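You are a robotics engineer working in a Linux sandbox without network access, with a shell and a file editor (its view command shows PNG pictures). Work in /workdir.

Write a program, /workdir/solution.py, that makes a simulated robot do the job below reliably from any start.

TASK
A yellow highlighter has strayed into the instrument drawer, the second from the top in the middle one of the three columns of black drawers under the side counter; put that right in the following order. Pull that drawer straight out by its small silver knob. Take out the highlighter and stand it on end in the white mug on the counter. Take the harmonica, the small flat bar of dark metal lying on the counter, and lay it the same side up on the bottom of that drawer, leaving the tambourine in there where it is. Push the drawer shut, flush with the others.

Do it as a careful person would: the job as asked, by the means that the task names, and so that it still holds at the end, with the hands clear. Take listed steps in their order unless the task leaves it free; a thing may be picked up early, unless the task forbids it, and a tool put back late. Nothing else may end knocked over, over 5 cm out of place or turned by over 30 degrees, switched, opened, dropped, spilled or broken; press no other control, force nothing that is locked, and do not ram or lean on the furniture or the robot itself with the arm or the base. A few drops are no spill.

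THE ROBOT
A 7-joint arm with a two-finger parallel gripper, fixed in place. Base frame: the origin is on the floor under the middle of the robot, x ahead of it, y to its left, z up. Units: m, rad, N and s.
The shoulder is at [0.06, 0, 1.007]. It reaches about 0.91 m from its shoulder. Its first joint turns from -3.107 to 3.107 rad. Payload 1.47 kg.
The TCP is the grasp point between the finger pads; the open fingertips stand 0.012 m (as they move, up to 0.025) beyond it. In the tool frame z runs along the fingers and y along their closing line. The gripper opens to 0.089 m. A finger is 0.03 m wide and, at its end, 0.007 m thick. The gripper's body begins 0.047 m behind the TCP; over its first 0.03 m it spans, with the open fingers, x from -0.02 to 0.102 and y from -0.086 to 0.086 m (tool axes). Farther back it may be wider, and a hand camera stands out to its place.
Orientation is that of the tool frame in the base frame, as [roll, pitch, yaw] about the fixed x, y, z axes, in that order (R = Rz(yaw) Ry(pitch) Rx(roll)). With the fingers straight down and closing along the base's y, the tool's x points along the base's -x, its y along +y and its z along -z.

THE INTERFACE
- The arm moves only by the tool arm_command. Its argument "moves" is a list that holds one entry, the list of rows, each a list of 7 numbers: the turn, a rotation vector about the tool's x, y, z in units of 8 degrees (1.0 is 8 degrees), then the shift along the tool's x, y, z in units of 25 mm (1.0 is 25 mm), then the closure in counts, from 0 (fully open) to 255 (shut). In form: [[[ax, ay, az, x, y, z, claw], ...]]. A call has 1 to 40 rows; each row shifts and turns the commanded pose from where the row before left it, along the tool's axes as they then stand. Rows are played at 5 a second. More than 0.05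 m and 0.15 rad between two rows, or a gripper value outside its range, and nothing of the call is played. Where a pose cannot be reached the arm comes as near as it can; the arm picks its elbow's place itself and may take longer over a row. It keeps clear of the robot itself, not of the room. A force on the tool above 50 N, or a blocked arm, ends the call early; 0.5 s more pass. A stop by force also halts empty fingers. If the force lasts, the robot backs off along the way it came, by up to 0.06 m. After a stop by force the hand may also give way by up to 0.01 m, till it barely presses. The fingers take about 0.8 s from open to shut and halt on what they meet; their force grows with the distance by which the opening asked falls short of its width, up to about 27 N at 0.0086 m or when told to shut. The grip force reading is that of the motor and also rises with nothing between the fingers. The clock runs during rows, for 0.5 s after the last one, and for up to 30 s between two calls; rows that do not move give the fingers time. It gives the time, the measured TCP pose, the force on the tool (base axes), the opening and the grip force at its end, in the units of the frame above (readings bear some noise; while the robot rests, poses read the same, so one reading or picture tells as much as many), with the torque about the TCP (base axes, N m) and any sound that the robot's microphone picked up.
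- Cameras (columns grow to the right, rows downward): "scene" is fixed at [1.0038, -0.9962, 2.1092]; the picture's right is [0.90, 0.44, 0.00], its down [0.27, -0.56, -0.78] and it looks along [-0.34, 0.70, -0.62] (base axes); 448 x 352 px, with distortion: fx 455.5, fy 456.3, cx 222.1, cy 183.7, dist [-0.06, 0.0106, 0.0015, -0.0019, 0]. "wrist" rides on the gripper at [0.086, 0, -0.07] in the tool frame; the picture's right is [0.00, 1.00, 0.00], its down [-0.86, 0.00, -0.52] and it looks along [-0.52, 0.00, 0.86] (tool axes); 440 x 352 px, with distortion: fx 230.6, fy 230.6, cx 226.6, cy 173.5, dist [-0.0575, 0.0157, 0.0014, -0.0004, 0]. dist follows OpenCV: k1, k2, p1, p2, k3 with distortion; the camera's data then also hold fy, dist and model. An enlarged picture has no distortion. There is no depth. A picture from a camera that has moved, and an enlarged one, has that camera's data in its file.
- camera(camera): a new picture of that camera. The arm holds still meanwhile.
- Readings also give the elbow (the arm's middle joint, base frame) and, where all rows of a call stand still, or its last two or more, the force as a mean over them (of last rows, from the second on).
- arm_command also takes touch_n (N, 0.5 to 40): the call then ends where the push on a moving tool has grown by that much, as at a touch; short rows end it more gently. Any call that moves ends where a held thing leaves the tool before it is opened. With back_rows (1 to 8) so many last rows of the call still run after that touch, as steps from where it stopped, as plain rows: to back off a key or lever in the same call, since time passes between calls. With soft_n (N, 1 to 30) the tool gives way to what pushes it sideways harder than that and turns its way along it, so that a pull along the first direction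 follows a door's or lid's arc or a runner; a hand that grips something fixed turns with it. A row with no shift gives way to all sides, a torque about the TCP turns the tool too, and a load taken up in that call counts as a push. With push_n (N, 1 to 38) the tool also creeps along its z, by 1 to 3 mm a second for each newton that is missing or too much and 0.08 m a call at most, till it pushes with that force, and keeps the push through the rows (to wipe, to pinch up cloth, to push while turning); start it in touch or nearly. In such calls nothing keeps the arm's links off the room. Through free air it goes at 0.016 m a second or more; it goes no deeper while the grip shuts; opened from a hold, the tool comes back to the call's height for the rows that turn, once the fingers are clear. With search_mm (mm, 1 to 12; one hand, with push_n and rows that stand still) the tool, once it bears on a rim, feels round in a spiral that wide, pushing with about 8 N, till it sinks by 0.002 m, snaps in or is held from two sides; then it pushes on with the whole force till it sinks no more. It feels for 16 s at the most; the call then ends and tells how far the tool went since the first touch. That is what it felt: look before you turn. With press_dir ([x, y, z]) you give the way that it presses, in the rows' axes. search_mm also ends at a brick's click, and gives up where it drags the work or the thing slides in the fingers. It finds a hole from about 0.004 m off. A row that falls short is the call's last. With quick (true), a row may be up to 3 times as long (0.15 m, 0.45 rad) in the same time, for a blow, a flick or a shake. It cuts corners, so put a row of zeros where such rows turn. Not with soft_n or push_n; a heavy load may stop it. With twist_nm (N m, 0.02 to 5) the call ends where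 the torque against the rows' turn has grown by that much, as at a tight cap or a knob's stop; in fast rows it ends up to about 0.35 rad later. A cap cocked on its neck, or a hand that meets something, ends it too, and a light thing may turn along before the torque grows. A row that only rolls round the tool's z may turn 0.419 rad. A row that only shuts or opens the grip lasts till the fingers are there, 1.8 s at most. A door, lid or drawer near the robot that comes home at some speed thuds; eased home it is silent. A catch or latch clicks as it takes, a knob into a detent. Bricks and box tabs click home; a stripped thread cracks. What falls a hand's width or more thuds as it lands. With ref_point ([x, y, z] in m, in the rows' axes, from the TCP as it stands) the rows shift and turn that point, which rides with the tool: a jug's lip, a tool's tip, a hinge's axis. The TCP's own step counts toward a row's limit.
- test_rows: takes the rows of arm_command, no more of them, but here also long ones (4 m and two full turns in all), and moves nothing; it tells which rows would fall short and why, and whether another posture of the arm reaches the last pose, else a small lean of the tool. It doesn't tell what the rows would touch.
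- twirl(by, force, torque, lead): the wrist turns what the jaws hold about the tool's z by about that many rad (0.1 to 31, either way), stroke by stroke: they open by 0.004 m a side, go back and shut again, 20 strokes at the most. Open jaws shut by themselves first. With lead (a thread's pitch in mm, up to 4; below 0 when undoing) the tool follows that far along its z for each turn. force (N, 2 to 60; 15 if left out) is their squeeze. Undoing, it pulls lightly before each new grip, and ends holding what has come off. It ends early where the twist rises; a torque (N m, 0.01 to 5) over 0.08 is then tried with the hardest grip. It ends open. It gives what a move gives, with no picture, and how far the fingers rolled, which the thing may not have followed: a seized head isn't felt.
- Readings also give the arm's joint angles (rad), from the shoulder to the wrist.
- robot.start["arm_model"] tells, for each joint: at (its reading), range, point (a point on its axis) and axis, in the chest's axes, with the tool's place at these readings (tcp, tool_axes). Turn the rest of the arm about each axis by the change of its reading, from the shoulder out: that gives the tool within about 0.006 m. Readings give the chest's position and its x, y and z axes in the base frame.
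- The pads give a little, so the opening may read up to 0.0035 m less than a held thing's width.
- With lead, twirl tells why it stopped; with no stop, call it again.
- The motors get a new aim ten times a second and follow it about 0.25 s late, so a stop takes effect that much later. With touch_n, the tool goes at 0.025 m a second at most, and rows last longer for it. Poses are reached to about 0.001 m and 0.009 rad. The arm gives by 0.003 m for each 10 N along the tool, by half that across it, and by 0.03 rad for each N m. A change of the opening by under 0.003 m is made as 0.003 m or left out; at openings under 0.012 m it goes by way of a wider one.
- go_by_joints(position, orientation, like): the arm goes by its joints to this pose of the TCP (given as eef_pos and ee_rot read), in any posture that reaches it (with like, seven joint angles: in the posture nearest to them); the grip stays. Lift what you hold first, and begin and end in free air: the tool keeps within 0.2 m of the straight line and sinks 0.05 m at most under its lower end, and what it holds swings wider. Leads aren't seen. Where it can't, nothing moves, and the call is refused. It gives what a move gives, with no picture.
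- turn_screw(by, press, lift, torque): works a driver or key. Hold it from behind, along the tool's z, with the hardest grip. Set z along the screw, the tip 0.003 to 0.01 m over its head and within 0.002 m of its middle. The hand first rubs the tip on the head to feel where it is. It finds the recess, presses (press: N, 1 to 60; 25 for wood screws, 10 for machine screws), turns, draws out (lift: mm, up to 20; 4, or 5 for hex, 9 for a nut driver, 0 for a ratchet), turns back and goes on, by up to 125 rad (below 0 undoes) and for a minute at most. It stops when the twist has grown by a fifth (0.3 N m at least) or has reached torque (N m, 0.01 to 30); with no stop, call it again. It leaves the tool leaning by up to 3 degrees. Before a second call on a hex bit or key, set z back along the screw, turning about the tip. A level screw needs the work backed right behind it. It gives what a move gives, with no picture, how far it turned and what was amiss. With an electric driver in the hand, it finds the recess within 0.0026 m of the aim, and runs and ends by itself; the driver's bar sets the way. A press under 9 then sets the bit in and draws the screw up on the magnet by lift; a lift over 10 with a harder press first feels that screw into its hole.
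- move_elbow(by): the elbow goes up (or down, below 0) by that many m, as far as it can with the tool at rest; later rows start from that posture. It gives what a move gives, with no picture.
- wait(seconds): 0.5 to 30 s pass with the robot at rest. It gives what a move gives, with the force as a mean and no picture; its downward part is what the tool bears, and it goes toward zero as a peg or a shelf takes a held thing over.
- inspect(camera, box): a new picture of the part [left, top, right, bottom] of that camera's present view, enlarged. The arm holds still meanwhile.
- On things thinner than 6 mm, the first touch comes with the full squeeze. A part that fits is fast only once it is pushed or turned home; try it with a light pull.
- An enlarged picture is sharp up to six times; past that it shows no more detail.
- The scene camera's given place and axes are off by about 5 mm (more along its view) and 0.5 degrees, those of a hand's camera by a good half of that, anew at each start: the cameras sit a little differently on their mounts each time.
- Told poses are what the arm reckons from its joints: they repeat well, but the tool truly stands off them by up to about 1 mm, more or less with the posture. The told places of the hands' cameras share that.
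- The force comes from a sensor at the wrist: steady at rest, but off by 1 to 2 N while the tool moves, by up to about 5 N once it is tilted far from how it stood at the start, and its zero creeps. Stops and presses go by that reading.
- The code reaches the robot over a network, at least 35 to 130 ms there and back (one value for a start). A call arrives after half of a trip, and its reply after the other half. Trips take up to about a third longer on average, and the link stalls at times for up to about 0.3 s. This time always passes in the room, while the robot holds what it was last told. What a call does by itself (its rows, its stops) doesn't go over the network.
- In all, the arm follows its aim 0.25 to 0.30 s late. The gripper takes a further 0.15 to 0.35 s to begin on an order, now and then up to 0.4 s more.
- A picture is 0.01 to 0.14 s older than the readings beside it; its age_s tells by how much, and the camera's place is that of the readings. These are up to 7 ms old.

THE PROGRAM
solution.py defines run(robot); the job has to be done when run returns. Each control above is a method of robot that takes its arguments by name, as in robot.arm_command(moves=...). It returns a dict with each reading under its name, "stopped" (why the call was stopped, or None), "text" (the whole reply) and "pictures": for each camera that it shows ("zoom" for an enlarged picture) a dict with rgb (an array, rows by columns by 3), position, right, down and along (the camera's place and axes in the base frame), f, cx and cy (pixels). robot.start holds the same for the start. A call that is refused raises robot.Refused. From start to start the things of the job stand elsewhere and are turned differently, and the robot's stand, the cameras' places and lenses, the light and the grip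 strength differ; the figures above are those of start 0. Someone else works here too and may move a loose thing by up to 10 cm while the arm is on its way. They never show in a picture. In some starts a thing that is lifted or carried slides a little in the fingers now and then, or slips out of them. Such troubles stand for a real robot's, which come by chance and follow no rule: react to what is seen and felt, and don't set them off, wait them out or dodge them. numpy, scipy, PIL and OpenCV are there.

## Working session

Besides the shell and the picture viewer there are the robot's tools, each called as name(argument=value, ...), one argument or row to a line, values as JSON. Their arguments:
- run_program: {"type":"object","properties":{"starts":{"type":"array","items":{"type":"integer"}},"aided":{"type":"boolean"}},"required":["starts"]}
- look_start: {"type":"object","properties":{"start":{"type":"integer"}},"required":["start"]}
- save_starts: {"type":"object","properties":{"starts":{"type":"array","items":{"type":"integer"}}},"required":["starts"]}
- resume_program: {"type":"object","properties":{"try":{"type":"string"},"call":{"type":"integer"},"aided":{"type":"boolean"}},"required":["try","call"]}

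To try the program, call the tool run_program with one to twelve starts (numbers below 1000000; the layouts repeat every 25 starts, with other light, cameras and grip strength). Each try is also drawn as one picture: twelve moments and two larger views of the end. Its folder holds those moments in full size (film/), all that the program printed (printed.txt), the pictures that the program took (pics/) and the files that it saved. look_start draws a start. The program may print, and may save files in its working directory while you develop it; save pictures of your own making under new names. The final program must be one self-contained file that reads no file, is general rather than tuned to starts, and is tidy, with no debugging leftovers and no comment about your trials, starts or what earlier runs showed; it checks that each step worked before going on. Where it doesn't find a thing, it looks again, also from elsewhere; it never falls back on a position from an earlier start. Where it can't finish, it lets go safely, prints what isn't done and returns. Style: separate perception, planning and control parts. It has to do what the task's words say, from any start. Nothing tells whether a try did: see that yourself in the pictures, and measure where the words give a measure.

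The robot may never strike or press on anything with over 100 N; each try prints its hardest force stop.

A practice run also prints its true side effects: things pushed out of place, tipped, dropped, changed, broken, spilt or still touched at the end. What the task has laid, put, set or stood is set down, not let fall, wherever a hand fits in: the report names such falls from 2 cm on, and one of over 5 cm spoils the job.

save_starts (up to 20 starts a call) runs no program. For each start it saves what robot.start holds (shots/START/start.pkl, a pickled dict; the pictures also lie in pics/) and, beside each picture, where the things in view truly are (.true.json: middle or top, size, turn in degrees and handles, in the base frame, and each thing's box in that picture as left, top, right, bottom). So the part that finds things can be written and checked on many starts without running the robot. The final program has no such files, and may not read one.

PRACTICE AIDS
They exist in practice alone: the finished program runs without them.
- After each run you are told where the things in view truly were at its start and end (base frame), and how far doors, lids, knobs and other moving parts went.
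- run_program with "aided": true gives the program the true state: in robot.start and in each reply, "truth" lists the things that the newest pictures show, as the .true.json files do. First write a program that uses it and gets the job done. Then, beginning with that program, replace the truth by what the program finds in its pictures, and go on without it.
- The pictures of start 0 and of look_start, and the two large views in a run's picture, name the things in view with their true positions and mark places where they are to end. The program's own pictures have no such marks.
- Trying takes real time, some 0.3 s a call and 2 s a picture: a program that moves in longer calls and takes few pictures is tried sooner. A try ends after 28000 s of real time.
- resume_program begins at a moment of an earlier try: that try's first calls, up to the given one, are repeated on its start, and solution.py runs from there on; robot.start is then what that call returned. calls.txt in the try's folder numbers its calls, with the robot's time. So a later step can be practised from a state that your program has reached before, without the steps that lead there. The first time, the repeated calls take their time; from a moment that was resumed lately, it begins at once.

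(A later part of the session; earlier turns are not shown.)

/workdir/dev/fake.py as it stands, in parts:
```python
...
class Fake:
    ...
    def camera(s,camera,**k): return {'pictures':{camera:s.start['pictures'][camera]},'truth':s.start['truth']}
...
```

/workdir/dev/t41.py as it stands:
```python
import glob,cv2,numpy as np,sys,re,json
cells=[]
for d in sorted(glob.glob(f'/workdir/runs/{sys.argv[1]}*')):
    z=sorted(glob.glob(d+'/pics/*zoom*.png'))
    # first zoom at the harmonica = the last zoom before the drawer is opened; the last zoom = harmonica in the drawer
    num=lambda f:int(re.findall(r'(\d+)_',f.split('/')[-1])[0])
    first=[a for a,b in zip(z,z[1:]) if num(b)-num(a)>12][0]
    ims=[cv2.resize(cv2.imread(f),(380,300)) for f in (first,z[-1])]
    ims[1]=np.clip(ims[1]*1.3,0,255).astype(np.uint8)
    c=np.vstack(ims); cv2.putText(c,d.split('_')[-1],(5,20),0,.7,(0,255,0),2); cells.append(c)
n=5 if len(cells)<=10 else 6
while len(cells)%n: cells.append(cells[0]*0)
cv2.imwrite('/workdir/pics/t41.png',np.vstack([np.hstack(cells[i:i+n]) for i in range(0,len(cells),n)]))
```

```bash
cd /workdir; cp dev/final_v2.py solution.py; grep -n "def carry_places" -A32 src/p2*.py; grep -n "    def route" -A95 src/p2*.py; sed -n 1,140p src/p0_head.py
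```

```text
607:def carry_places(start, end):
608-    """Places on the way between drawer and counter that keep a load over one of the two."""
609-    if start[2, 3] < COUNTER_Z < end[2, 3]:
610-        return np.array([(-0.14, 0.11, 0.78), (-0.14, 0.14, 0.95), (-0.07, 0.17, 1.1)])
611-    if end[2, 3] < COUNTER_Z < start[2, 3]:
612-        return np.array([(-0.05, 0.17, 1.0), (-0.12, 0.14, 0.96), (-0.12, 0.11, 0.8)])
613-    return ()
614-
615-
616-def front_ways():
617-    """Poses in the open from which the hand camera sees the grid of knobs."""
618-    return [Way([pose((x, y, 0.9), hand_axes(0, lean))], 10 * np.hypot(x + 0.25, y - 0.02) + 3 * abs(lean - 0.5))
619-            for x, y, lean in itertools.product((-0.25, -0.2), (0.02, -0.06, 0.1), (0.5, 0.3))]
620-
621-
622-def look_ways(target, heading, slant, distance):
623-    """Poses from which the hand camera sees a target above the fingers, best from the given side.
624-
625-    The slant is the angle of the line of sight from straight down.
626-    """
627-    sight = unit((-0.37, 0, 0.93))
628-    ways = []
629-    for swing, tilt, stretch in itertools.product((0, -0.25, 0.25, -0.5, 0.5, -0.9, 0.9),
630-                                                  (0, -0.15, 0.15, 0.3, 0.5), (1, 0.85, 1.2)):
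631-        axes = hand_axes(heading + swing, slant + tilt - np.arctan2(-sight[0], sight[2]))
632-        place = target - axes @ (HAND_CAMERA + sight * distance * stretch)
633-        ways.append(Way([pose(place, axes)], 2 * abs(swing) + 3 * abs(tilt) + 3 * abs(stretch - 1)))
634-    return ways
635-
636-
637-KNOB_APPROACHES = tuple(itertools.product((0, -0.27, 0.27), (0.55, 0.7, 0.85, 1.0, 1.2, 1.4)))
638-
639-
502:    def route(self, start, choices, setting, transit, places=()):
503-        """Clear straight moves to the beginning of one of the chosen ways, as (way, poses), or None.
504-
505-        The setting holds for the way, transit for getting there. The tool passes near the places,
506-        if some are given. The search grows a tree of stops, and heads for a way from each new one.
507-        """
508-        chains = np.array([way.chain for way, _ in choices])
509-        goals = np.array([posture for _, posture in choices])
510-        spare = self.transit_spare(start, chains[:, 0], transit)
511-        fresh = [Stop(start, [], 0.0, pick) for pick in range(len(choices))]
512-        tree, best, least = [], None, np.inf
513-        for number in range(self.ROUTE_ROUNDS):
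514-            tree += fresh
515-            if last := [stop for stop in fresh if len(stop.poses) >= len(places)]:
516-                picks = [stop.pick for stop in last]
517-                for end in self.move_on(last, chains[picks, 0], spare, chains[picks], setting):
518-                    if end.cost + choices[end.pick][0].cost < least:
519-                        best, least = (choices[end.pick][0], end.poses), end.cost + choices[end.pick][0].cost
520-            if least < choices[0][0].cost + 1.5 + 0.4 * number:
521-                break
522-            merits = np.array([stop.cost + 0.6 * np.linalg.norm(goals[stop.pick] - stop.posture)
523-                               + 0.03 * stop.shoots - 1.5 * min(len(stop.poses), len(places)) for stop in tree])
524-            odds = np.exp((merits.min() - merits) / 0.4)
525-            parents = [tree[i] for i in self.random.choice(len(tree), 80, p=odds / odds.sum())]
526-            looseness = self.random.uniform(0.2, min(1.4, 0.4 + 0.2 * number), len(parents))
527-            fresh = self.move_on(parents, self.next_stops(parents, goals, places, looseness), spare)
528-        return best
529-
530-    def next_stops(self, stops, goals, places, looseness):
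531-        """A random pose to go to from each stop: part of the way to its goal, in the open or at a place."""
532-        noise, looseness = self.random.normal, looseness[:, None]
533-        postures = np.array([stop.posture for stop in stops])
534-        left = np.array([len(places) - len(stop.poses) for stop in stops])
535-        pace = self.random.uniform(0.1, 0.7, looseness.shape) / np.maximum(1, left[:, None])
536-        pace = np.minimum(1, pace * np.exp(noise(0, 0.6 * looseness, postures.shape)))
537-        targets = self.kinematics.tcp(postures + pace * (goals[[stop.pick for stop in stops]] - postures)
538-                                      + noise(0, 0.35 * looseness, postures.shape))
539-        pull = self.random.uniform(0, looseness).clip(0, 1)
540-        spots = targets[:, :3, 3] + pull * (self.random.uniform(*OPEN_SPACE, (len(stops), 3)) - targets[:, :3, 3])
541-        for index in np.flatnonzero(left > 0):
542-            spots[index] = places[-left[index]] + noise(0, 0.02 * looseness[index], 3)
543-        targets[:, :3, 3] = spots
544-        return targets
545-
546-    def move_on(self, stops, targets, spare, chains=None, setting=None):
547-        """The new stops that clear moves to the targets lead to; with chains, those must go on from there."""
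548-        postures = np.array([stop.posture for stop in stops])
549-        moved, costs = self.follow(postures, targets, spare)
550-        costs = 0.4 * costs + 0.1 * np.linalg.norm(moved - postures, axis=1)
551-        clear = np.isfinite(costs)
552-        if chains is not None and clear.any():
553-            costs[clear] += self.follow_chain(moved[clear], chains[clear], setting)
554-        for stop in stops:
555-            stop.shoots += 1
556-        return [Stop(posture, stop.poses + [target], stop.cost + cost, stop.pick)
557-                for stop, target, posture, cost in zip(stops, targets, moved, costs) if cost < np.inf]
558-
559-    def still_clear(self, posture, poses, way, setting, transit):
560-        """Whether the rest of a route, and the way after it, can be gone from this posture."""
561-        spare = self.transit_spare(posture, np.array(way.chain[:1]), transit)
562-        for target in poses:
563-            posture, cost = self.follow(posture, target, lambda moved: spare(moved) + 0.005)
564-            if cost[0] == np.inf:
565-                return False
566-        return self.follow_chain(posture, way.chain, setting)[0] < np.inf
567-
568-    def onward(self, posture, ways, setting):
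569-        """The best of the ways that begin close by and can be gone from this posture, or None."""
570-        here = self.kinematics.tcp(posture)[0]
571-        close = []
572-        for way in ways:
573-            distance, angle = gap_between(here, way.chain[0])
574-            if distance < 0.03 and angle < 0.3:
575-                close.append(replace(way, cost=way.cost + 30 * distance + 5 * angle))
576-        return next((way for way in self.hand_fits(close, setting)
577-                     if self.follow_chain(posture, way.chain, setting)[0] < np.inf), None)
578-
579-
580-@dataclass(frozen=True)
581-class Surface:
582-    """A level place where bars lie."""
583-    area: tuple  # two opposite corners
584-    ground: float
585-    looks: tuple  # where to view it from, as the arguments of look_ways
586-    lay_area: tuple
587-    lay_turns: int  # how many headings a bar may be laid in
588-    lay_from: float  # the height that a bar is lowered from
589-
590-
591-COUNTER = Surface(FREE_COUNTER, COUNTER_Z,
592-                  (((0.14, 0.27, 0.9), 0.2, 0.7, 0.38), ((0.14, 0.25, 0.9), -0.8, 0.7, 0.36),
593-                   ((0.16, 0.3, 0.9), -0.3, 0.35, 0.36), ((0.2, 0.38, 0.9), 0.7, 0.6, 0.36),
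594-                   ((0.08, 0.15, 0.9), -1.4, 0.6, 0.33), ((0.27, 0.22, 0.9), -0.3, 0.9, 0.38)),
595-                  ((0.06, 0.18), (0.165, 0.45)), 8, 0.06)
596-DRAWER = Surface(((-0.2, -0.165), (0.08, 0.165)), DRAWER_FLOOR_Z,
597-                 (((-0.085, 0.05, 0.504), 0, 0.4, 0.33), ((-0.085, 0.05, 0.504), np.pi, 0.08, 0.33),
"""Swap a stray highlighter in the instrument drawer for the harmonica on the counter.

The parts, in order: geometry helpers, perception, planning, control, and the job itself.

All but the last layer of control works in the cabinet frame. Its origin is on the floor under the
knob of the shut instrument drawer, x points into the cabinet, y to the left along it and z up.
The program finds that frame in its pictures; only the shapes of things are written down here.
"""
import itertools
from collections import deque
from contextlib import suppress
from dataclasses import dataclass, field, replace

import cv2
import numpy as np
from scipy import ndimage, optimize
from scipy.spatial.transform import Rotation

# Shapes of the furniture, in metres, in the cabinet frame.
COLUMN_PITCH = 0.395
KNOB_HEIGHTS = (0.753, 0.576, 0.399, 0.222)
KNOB_Z = KNOB_HEIGHTS[1]
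FRONT_X = 0.023
COUNTER_Z = 0.88
COUNTER_X = (-0.02, 0.41)
FREE_COUNTER = ((-0.01, 0.04), (0.37, 0.54))  # corners of the stretch between jug and headphones
SLIDING_ROOM = ((0.05, 0.12), (0.23, 0.45))  # the part of it that a thing may be drawn to
DRAWER_TRAVEL = 0.26
DRAWER_FLOOR_Z = 0.504
DRAWER_HALF_WIDTH = 0.173
DRAWER_INSIDE_X = (0.053, 0.35)  # when shut
OPEN_SPACE = ((-0.3, -0.05, 0.8), (-0.1, 0.35, 1.08))  # corners of the free air before the counter
COUNTER_THINGS = (  # boxes round what stands beside that stretch, as spans along x, y and z
    ((0.0, 0.155), (-0.12, 0.035), (COUNTER_Z, 1.04)),  # water jug
    ((-0.01, 0.4), (-0.7, -0.13), (COUNTER_Z, 1.02)),  # mixer
    ((0.21, 0.4), (-0.15, 0.06), (COUNTER_Z, 1.25)),  # lamp
    ((0.07, 0.3), (0.58, 0.8), (COUNTER_Z, 0.95)),  # headphones
    ((0.26, 0.38), (0.49, 0.61), (COUNTER_Z, 0.9)),  # foot of the microphone's boom
)

# Shapes of the loose things.
MUG_RADIUS, MUG_WALL, MUG_HEIGHT, MUG_FLOOR = 0.039, 0.004, 0.095, 0.008
MUG_HANDLE_REACH = 0.077
UPRIGHT_SPREAD, LEANING_SPREAD = 0.018, 0.045  # how far from the mug's axis the highlighter in it reaches
HARMONICA_SIZE = (0.102, 0.028, 0.021)
TIPPED_SIZE = (0.102, 0.021, 0.028)  # of the harmonica when it lies on a narrow side
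HIGHLIGHTER_SIZE = (0.1225, 0.016, 0.016)
TAMBOURINE_RADIUS, TAMBOURINE_HEIGHT = 0.104, 0.048

# The hand.
FULL_OPENING = 0.0889
PAD_HALF_WIDTH = 0.016
HAND_CAMERA = np.array([0.086, 0, -0.07])
RELEASE_PLAY = 0.016  # how far the fingers open beyond a thing that they let go

X, Y, Z = np.eye(3)


class Trouble(Exception):
    """A step cannot be done, or did not work."""


class Slip(Trouble):
    """What the hand held has left it."""


@dataclass
class Bar:
    """A long thing that lies on a level surface."""
    centre: np.ndarray
    yaw: float
    size: tuple

    @property
    def frame(self):
        return pose(self.centre, turn(Z, self.yaw))


@dataclass
class Mug:
    foot: np.ndarray  # the middle of its base
    handle_yaw: float
    spread: float = LEANING_SPREAD


# ======================================================================================
# Geometry
# ======================================================================================

def unit(v):
    v = np.asarray(v, float)
    return v / np.linalg.norm(v, axis=-1, keepdims=True)


def level(angle):
    """The level unit vector at this angle from x."""
    return np.array([np.cos(angle), np.sin(angle), 0.0])


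def turn(axis, angle):
    return Rotation.from_rotvec(np.asarray(axis, float) * angle).as_matrix()


def pose(position, axes=np.eye(3)):
    result = np.eye(4)
    result[:3, :3], result[:3, 3] = axes, position
    return result


def shifted(frame, by):
    return pose(frame[:3, 3] + by, frame[:3, :3])


def apply(frame, points):
    return np.asarray(points, float) @ frame[:3, :3].T + frame[:3, 3]


def gap_between(first, second):
    """How far apart two poses are: (distance, angle)."""
    change = np.linalg.inv(first) @ second
    return np.linalg.norm(change[:3, 3]), Rotation.from_matrix(change[:3, :3]).magnitude()


def hand_axes(heading, lean):
    """Fingers leaning from straight down toward a heading, closing level; the camera trails."""
    z = level(heading) * np.sin(lean) - Z * np.cos(lean)
    y = np.cross(Z, level(heading))
    return np.column_stack([np.cross(y, z), y, z])


def poses_between(start, end, step, swing):
    """Poses on the straight way from start (left out) to end, at most step and swing apart."""
    rotation = Rotation.from_matrix(start[:3, :3].T @ end[:3, :3]).as_rotvec()
    shift = end[:3, 3] - start[:3, 3]
    count = int(np.ceil(max(np.linalg.norm(shift) / step, np.linalg.norm(rotation) / swing, 1)))
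    return [pose(start[:3, 3] + shift * t, start[:3, :3] @ turn(rotation, t))
            for t in np.arange(1, count + 1) / count]
```

```bash
cd /workdir; cat > dev/probe65.py <<'E'
import numpy as np
def run(robot):
    s=robot.start
    print({k:v for k,v in s.items() if k in('clock','eef_pos','ee_rot','width','grip_force','stopped','force')})
    r=robot.camera(camera='wrist')
    print([ t for t in r.get('truth',[]) if 'harmon' in str(t)])
E
cp dev/probe65.py solution.py; grep -n "^def grasp_ways" -B12 -A60 src/p2*.py
```

```text
643-    Their detail is the approach, which is the fingers' heading and lean.
644-    """
645-    ways = []
646-    for heading, lean in approaches:
647-        axes = hand_axes(heading, lean)
648-        grasp = pose(knob - axes[:, 2] * 0.013 + axes[:, 0] * 0.003, axes)
649-        slid, back = shifted(grasp, X * travel), -axes[:, 2] * 0.06
650-        ways.append(Way([shifted(grasp, back), grasp, slid, shifted(slid, back)],
651-                        abs(lean - 0.8) + 2 * abs(heading), (heading, lean)))
652-    return ways
653-
654-
655:def grasp_ways(bar, skew, holds):
656-    """Ways down to a lying bar, to take it by its sides; their detail is its frame in the tool frame.
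657-
658-    A hold is (lean, place, cost): the fingers lean along the bar, and the pads take it so far from its
659-    middle, both away from the camera. A hand that comes askew turns the bar square as it shuts.
660-    """
661-    ways = []
662-    for heading, twist, (lean, along, cost) in itertools.product((bar.yaw, bar.yaw + np.pi), {-skew, skew}, holds):
663-        pinch, ahead = bar.centre + level(heading) * along, level(heading + twist)
664-        rise = 0.0015 + fingertip_reach(bar.size[1]) * np.cos(lean) + PAD_HALF_WIDTH * abs(np.sin(lean))
665-        rise -= bar.size[2] / 2
666-        grasp = pose(pinch + rise * (Z - ahead * np.tan(lean)), hand_axes(heading + twist, lean))
667-        square = Bar(pinch - ahead * along, bar.yaw + twist, bar.size)
668-        ways.append(Way([shifted(grasp, -grasp[:3, 2] * 0.07 + Z * 0.01), grasp], cost,
669-                        np.linalg.inv(grasp) @ square.frame))
670-    return ways
671-
672-
673-# Holds on a bar's middle, best upright; and on the highlighter's end, leaning toward its other end.
674-MIDDLE_HOLDS = [(lean, along, 2.5 * abs(lean) + 50 * abs(along))
675-                for lean in np.linspace(-1, 1, 11) for along in (0, -0.015, 0.015, -0.03, 0.03)]
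676-END_HOLDS = [(side * lean, side * (inset - HIGHLIGHTER_SIZE[0] / 2),
677-              3 * abs(lean - 0.15) + 60 * (inset - 0.016) + (side > 0))
678-             for side in (-1, 1) for lean in (0.05, 0.1, 0.15, 0.2) for inset in (0.016, 0.02)]
679-STEEP_HOLDS = [(side * lean, -side * along, 2.5 * abs(lean - 0.8) + 20 * along)
680-               for side in (-1, 1) for lean in (0.6, 0.8, 1.0) for along in (0, 0.015)]
681-GRASP_STYLES = ((0, 0.02), (0, 0.01), (0.35, 0.032), (0.6, 0.047), (0.8, 0.06))  # (skew, play of the fingers)
682-
683-
684-def standing_grasp_ways(bar, side):
685-    """Ways to take a bar that stands on end as if it lay with this side (+y or -y of its frame) on top."""
686-    as_lying = bar.frame @ pose((0, 0, 0), np.column_stack([Z, np.cross(side, Z), side]))
687-    return [replace(way, chain=[as_lying @ tool for tool in way.chain])
688-            for way in grasp_ways(Bar(np.zeros(3), 0, np.roll(bar.size, 1)), 0, STEEP_HOLDS)]
689-
690-
691-def mug_ways(mug, held):
692-    """Ways to stand the held highlighter in the mug: a look at it, over it, and nearly down in it.
693-
694-    Their detail is the tool's pose when the highlighter stands.
695-    """
696-    if held[:3, 0] @ held[:3, 3] < 0:
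697-        held = held @ pose((0, 0, 0), turn(Z, np.pi))  # so that its x points to the free end
698-    centre = mug.foot + Z * (MUG_FLOOR + HIGHLIGHTER_SIZE[0] / 2)
699-    ways = []
700-    for heading in np.radians(np.arange(-120, 61, 12)):
701-        stand = pose(centre, np.column_stack([-Z, level(heading - np.pi / 2), -level(heading)])) @ np.linalg.inv(held)
702-        over = shifted(stand, Z * (MUG_HEIGHT - MUG_FLOOR + 0.022))
703-        camera_below = stand[2, 0] < 0
704-        for (lean, back), short in itertools.product(((0.65, 0.04), (0.8, 0.07)), (0.003, 0.009, 0.015)):
705-            axes = hand_axes(heading, lean) if camera_below else hand_axes(heading + np.pi, 0.4 - lean)
706-            look = pose(mug.foot + Z * (over[2, 3] - COUNTER_Z) - level(heading) * back, axes)
707-            ways.append(Way([look, over, shifted(stand, Z * short)],
708-                            0.2 * abs(heading + 0.3) + (lean - 0.65) + 300 * (short - 0.003), stand))
709-    return ways
710-
711-
712-def lay_ways(load, surface):
713-    """Ways to lay a held bar down, best near the middle of a surface; their detail is the lying bar."""
714-    size, middle = load.kind.size, np.mean(surface.lay_area, axis=0)
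715-    ways = []
```

resume_program(
  try="034_start4104",
  call=65,
  aided=true,
)

```text
start 4104: the program ran to its end; ended at 151 s after 1 calls; force stops 0; side effects: harmonica is still touched; picture: runs/036_start4104/film.png
truly, at the start (base frame, m): centre second drawer middle [0.674, 0.292, 0.547], slid to 0.0 (shut 0.0, open 0.26); mug middle [0.398, 0.521, 0.927], turned -96.0 degrees; harmonica middle [0.53, 0.395, 0.89], turned -103.0 degrees; lid middle [0.656, 0.21, 1.137], turned -45.0 degrees; water jug middle [0.655, 0.211, 1.01], turned -45.0 degrees
truly, at the end (base frame, m): centre second drawer middle [0.491, 0.108, 0.547], slid to 0.26 (shut 0.0, open 0.26); highlighter middle [0.399, 0.538, 0.955], turned 77.0 degrees; mug middle [0.398, 0.521, 0.927], turned -96.0 degrees; harmonica middle [0.521, 0.346, 0.948], turned -103.0 degrees; water jug middle [0.655, 0.211, 1.01], turned -45.0 degrees; lid middle [0.656, 0.21, 1.137], turned -45.0 degrees; red desk lamp middle [0.847, 0.334, 1.063], turned -45.0 degrees; centre first drawer middle [0.675, 0.292, 0.725], slid to 0.0 (shut 0.0, open 0.26); lid middle [0.801, 0.243, 0.927], turned -45.0 degrees; pick jar middle [0.801, 0.243, 0.905], turned -45.0 degrees; microphone cable middle [0.79, 0.162, 1.023]; corner first drawer middle [0.396, 0.572, 0.725], slid to 0.0 (shut 0.0, open 0.26); microphone send knob middle [0.822, 0.145, 0.957], turned to 135.0 degrees (shut 0.0, open 270.0); microphone channel fader middle [0.738, 0.054, 0.939], slid to -0.0 (shut 0.0, open 0.056); guitar send knob middle [0.845, 0.124, 0.957], turned to 135.0 degrees (shut 0.0, open 270.0); guitar bass knob middle [0.865, 0.147, 0.961], turned to 135.0 degrees (shut 0.0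, open 270.0)
truly, parts that move: centre second drawer slides from 0 (shut) to 260 (open) mm: 0 at the start, 0 to 260 on the way, 260 at the end; keys channel fader slides from 0 (shut) to 56 (open) mm: -0 at the start, -0 to -0 on the way, -0 at the end; guitar channel fader slides from 0 (shut) to 56 (open) mm: -0 at the start, -0 to -0 on the way, -0 at the end; computer channel fader slides from 0 (shut) to 56 (open) mm: -0 at the start, -0 to -0 on the way, -0 at the end; microphone channel fader slides from 0 (shut) to 56 (open) mm: -0 at the start, -0 to -0 on the way, -0 at the end; aux channel fader slides from 0 (shut) to 56 (open) mm: -0 at the start, -0 to -0 on the way, -0 at the end; effects channel fader slides from 0 (shut) to 56 (open) mm: -0 at the start, -0 to -0 on the way, -0 at the end; main fader slides from 0 (shut) to 56 (open) mm: -0 at the start, -0 to -0 on the way, -0 at the end
{'stopped': None, 'clock': 151.0, 'eef_pos': [0.5227, 0.3551, 0.9685], 'ee_rot': [-3.14, -0.796, 1.353], 'force': [0.2, 0.3, -0.3], 'width': 0.0279, 'grip_force': 28.2}
[{'name': 'harmonica', 'centre': [0.521, 0.346, 0.948], 'size': [0.102, 0.028, 0.021], 'yaw': -103.0, 'tilt': 0, 'foot_top_z': [0.937, 0.959]}]
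```

```bash
cd /workdir; cp dev/final_v2.py solution.py; ls runs/036_start4104/pics; python3 dev/t41.py 034; grep -l "slipped" runs/*/printed.txt | wc -l; ls -d runs/*/ | wc -l
```

```text
087_wrist.json
087_wrist.png
21
142
```

View /workdir/runs/036_start4104/film.png

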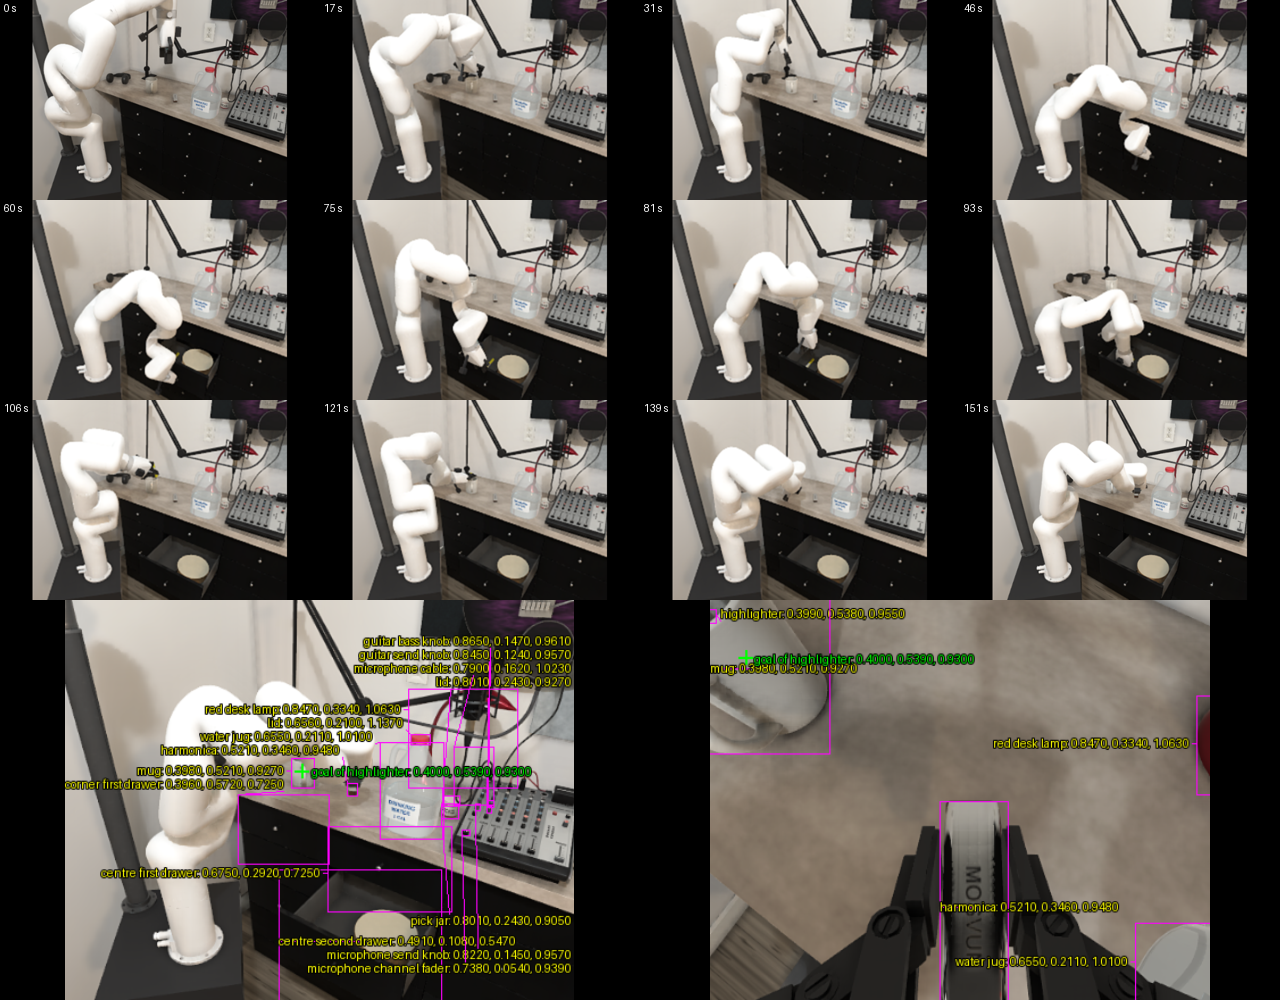

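View /workdir/pics/t41.png

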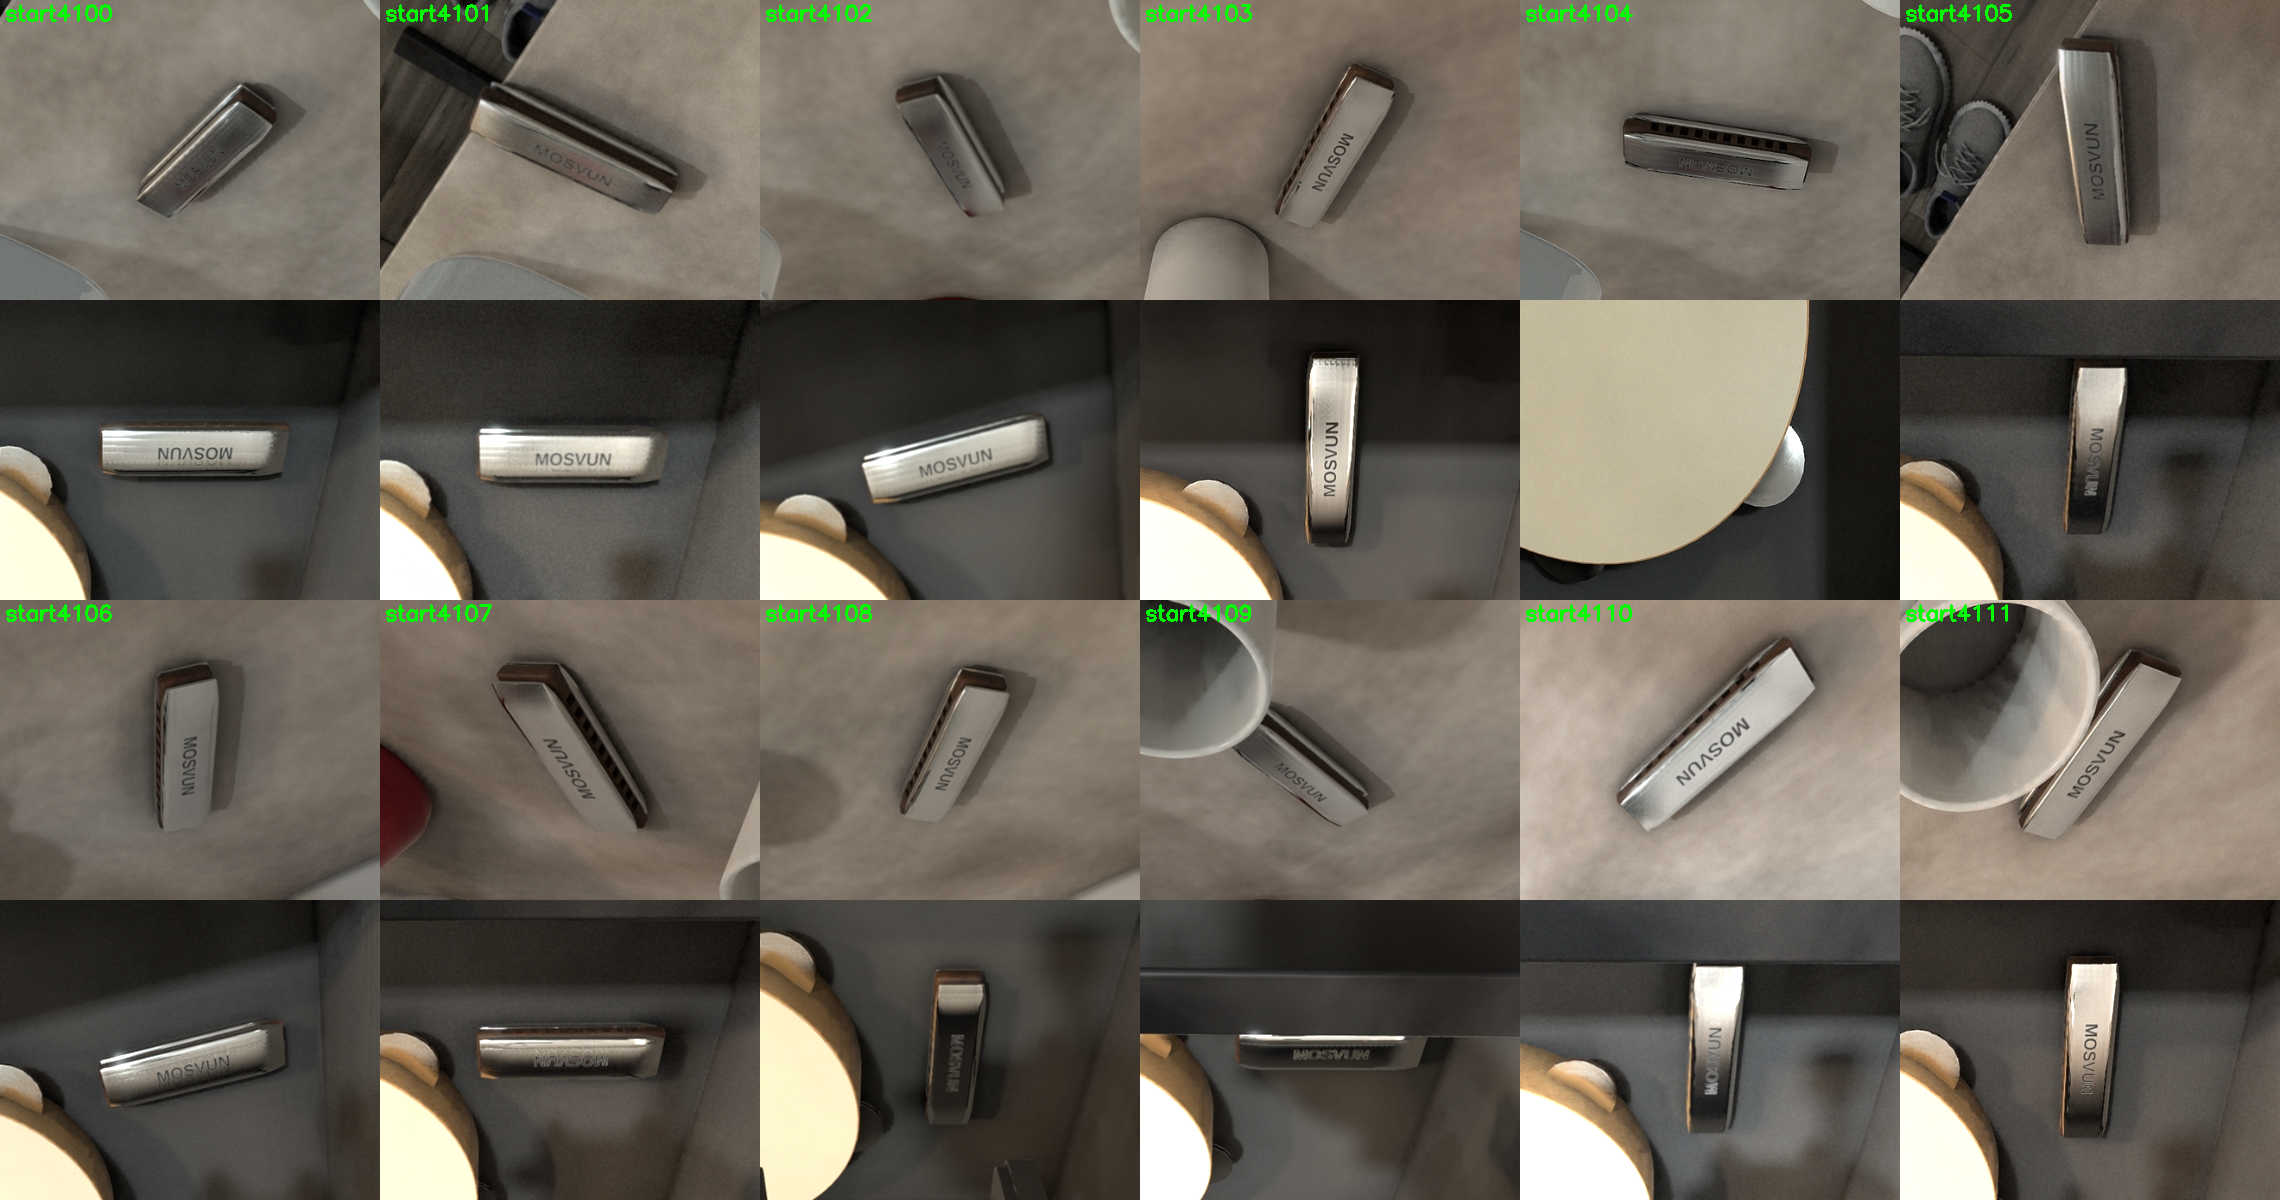

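```bash
cd /workdir; cmp solution.py dev/final_v2.py && echo same
```

```text
same
```

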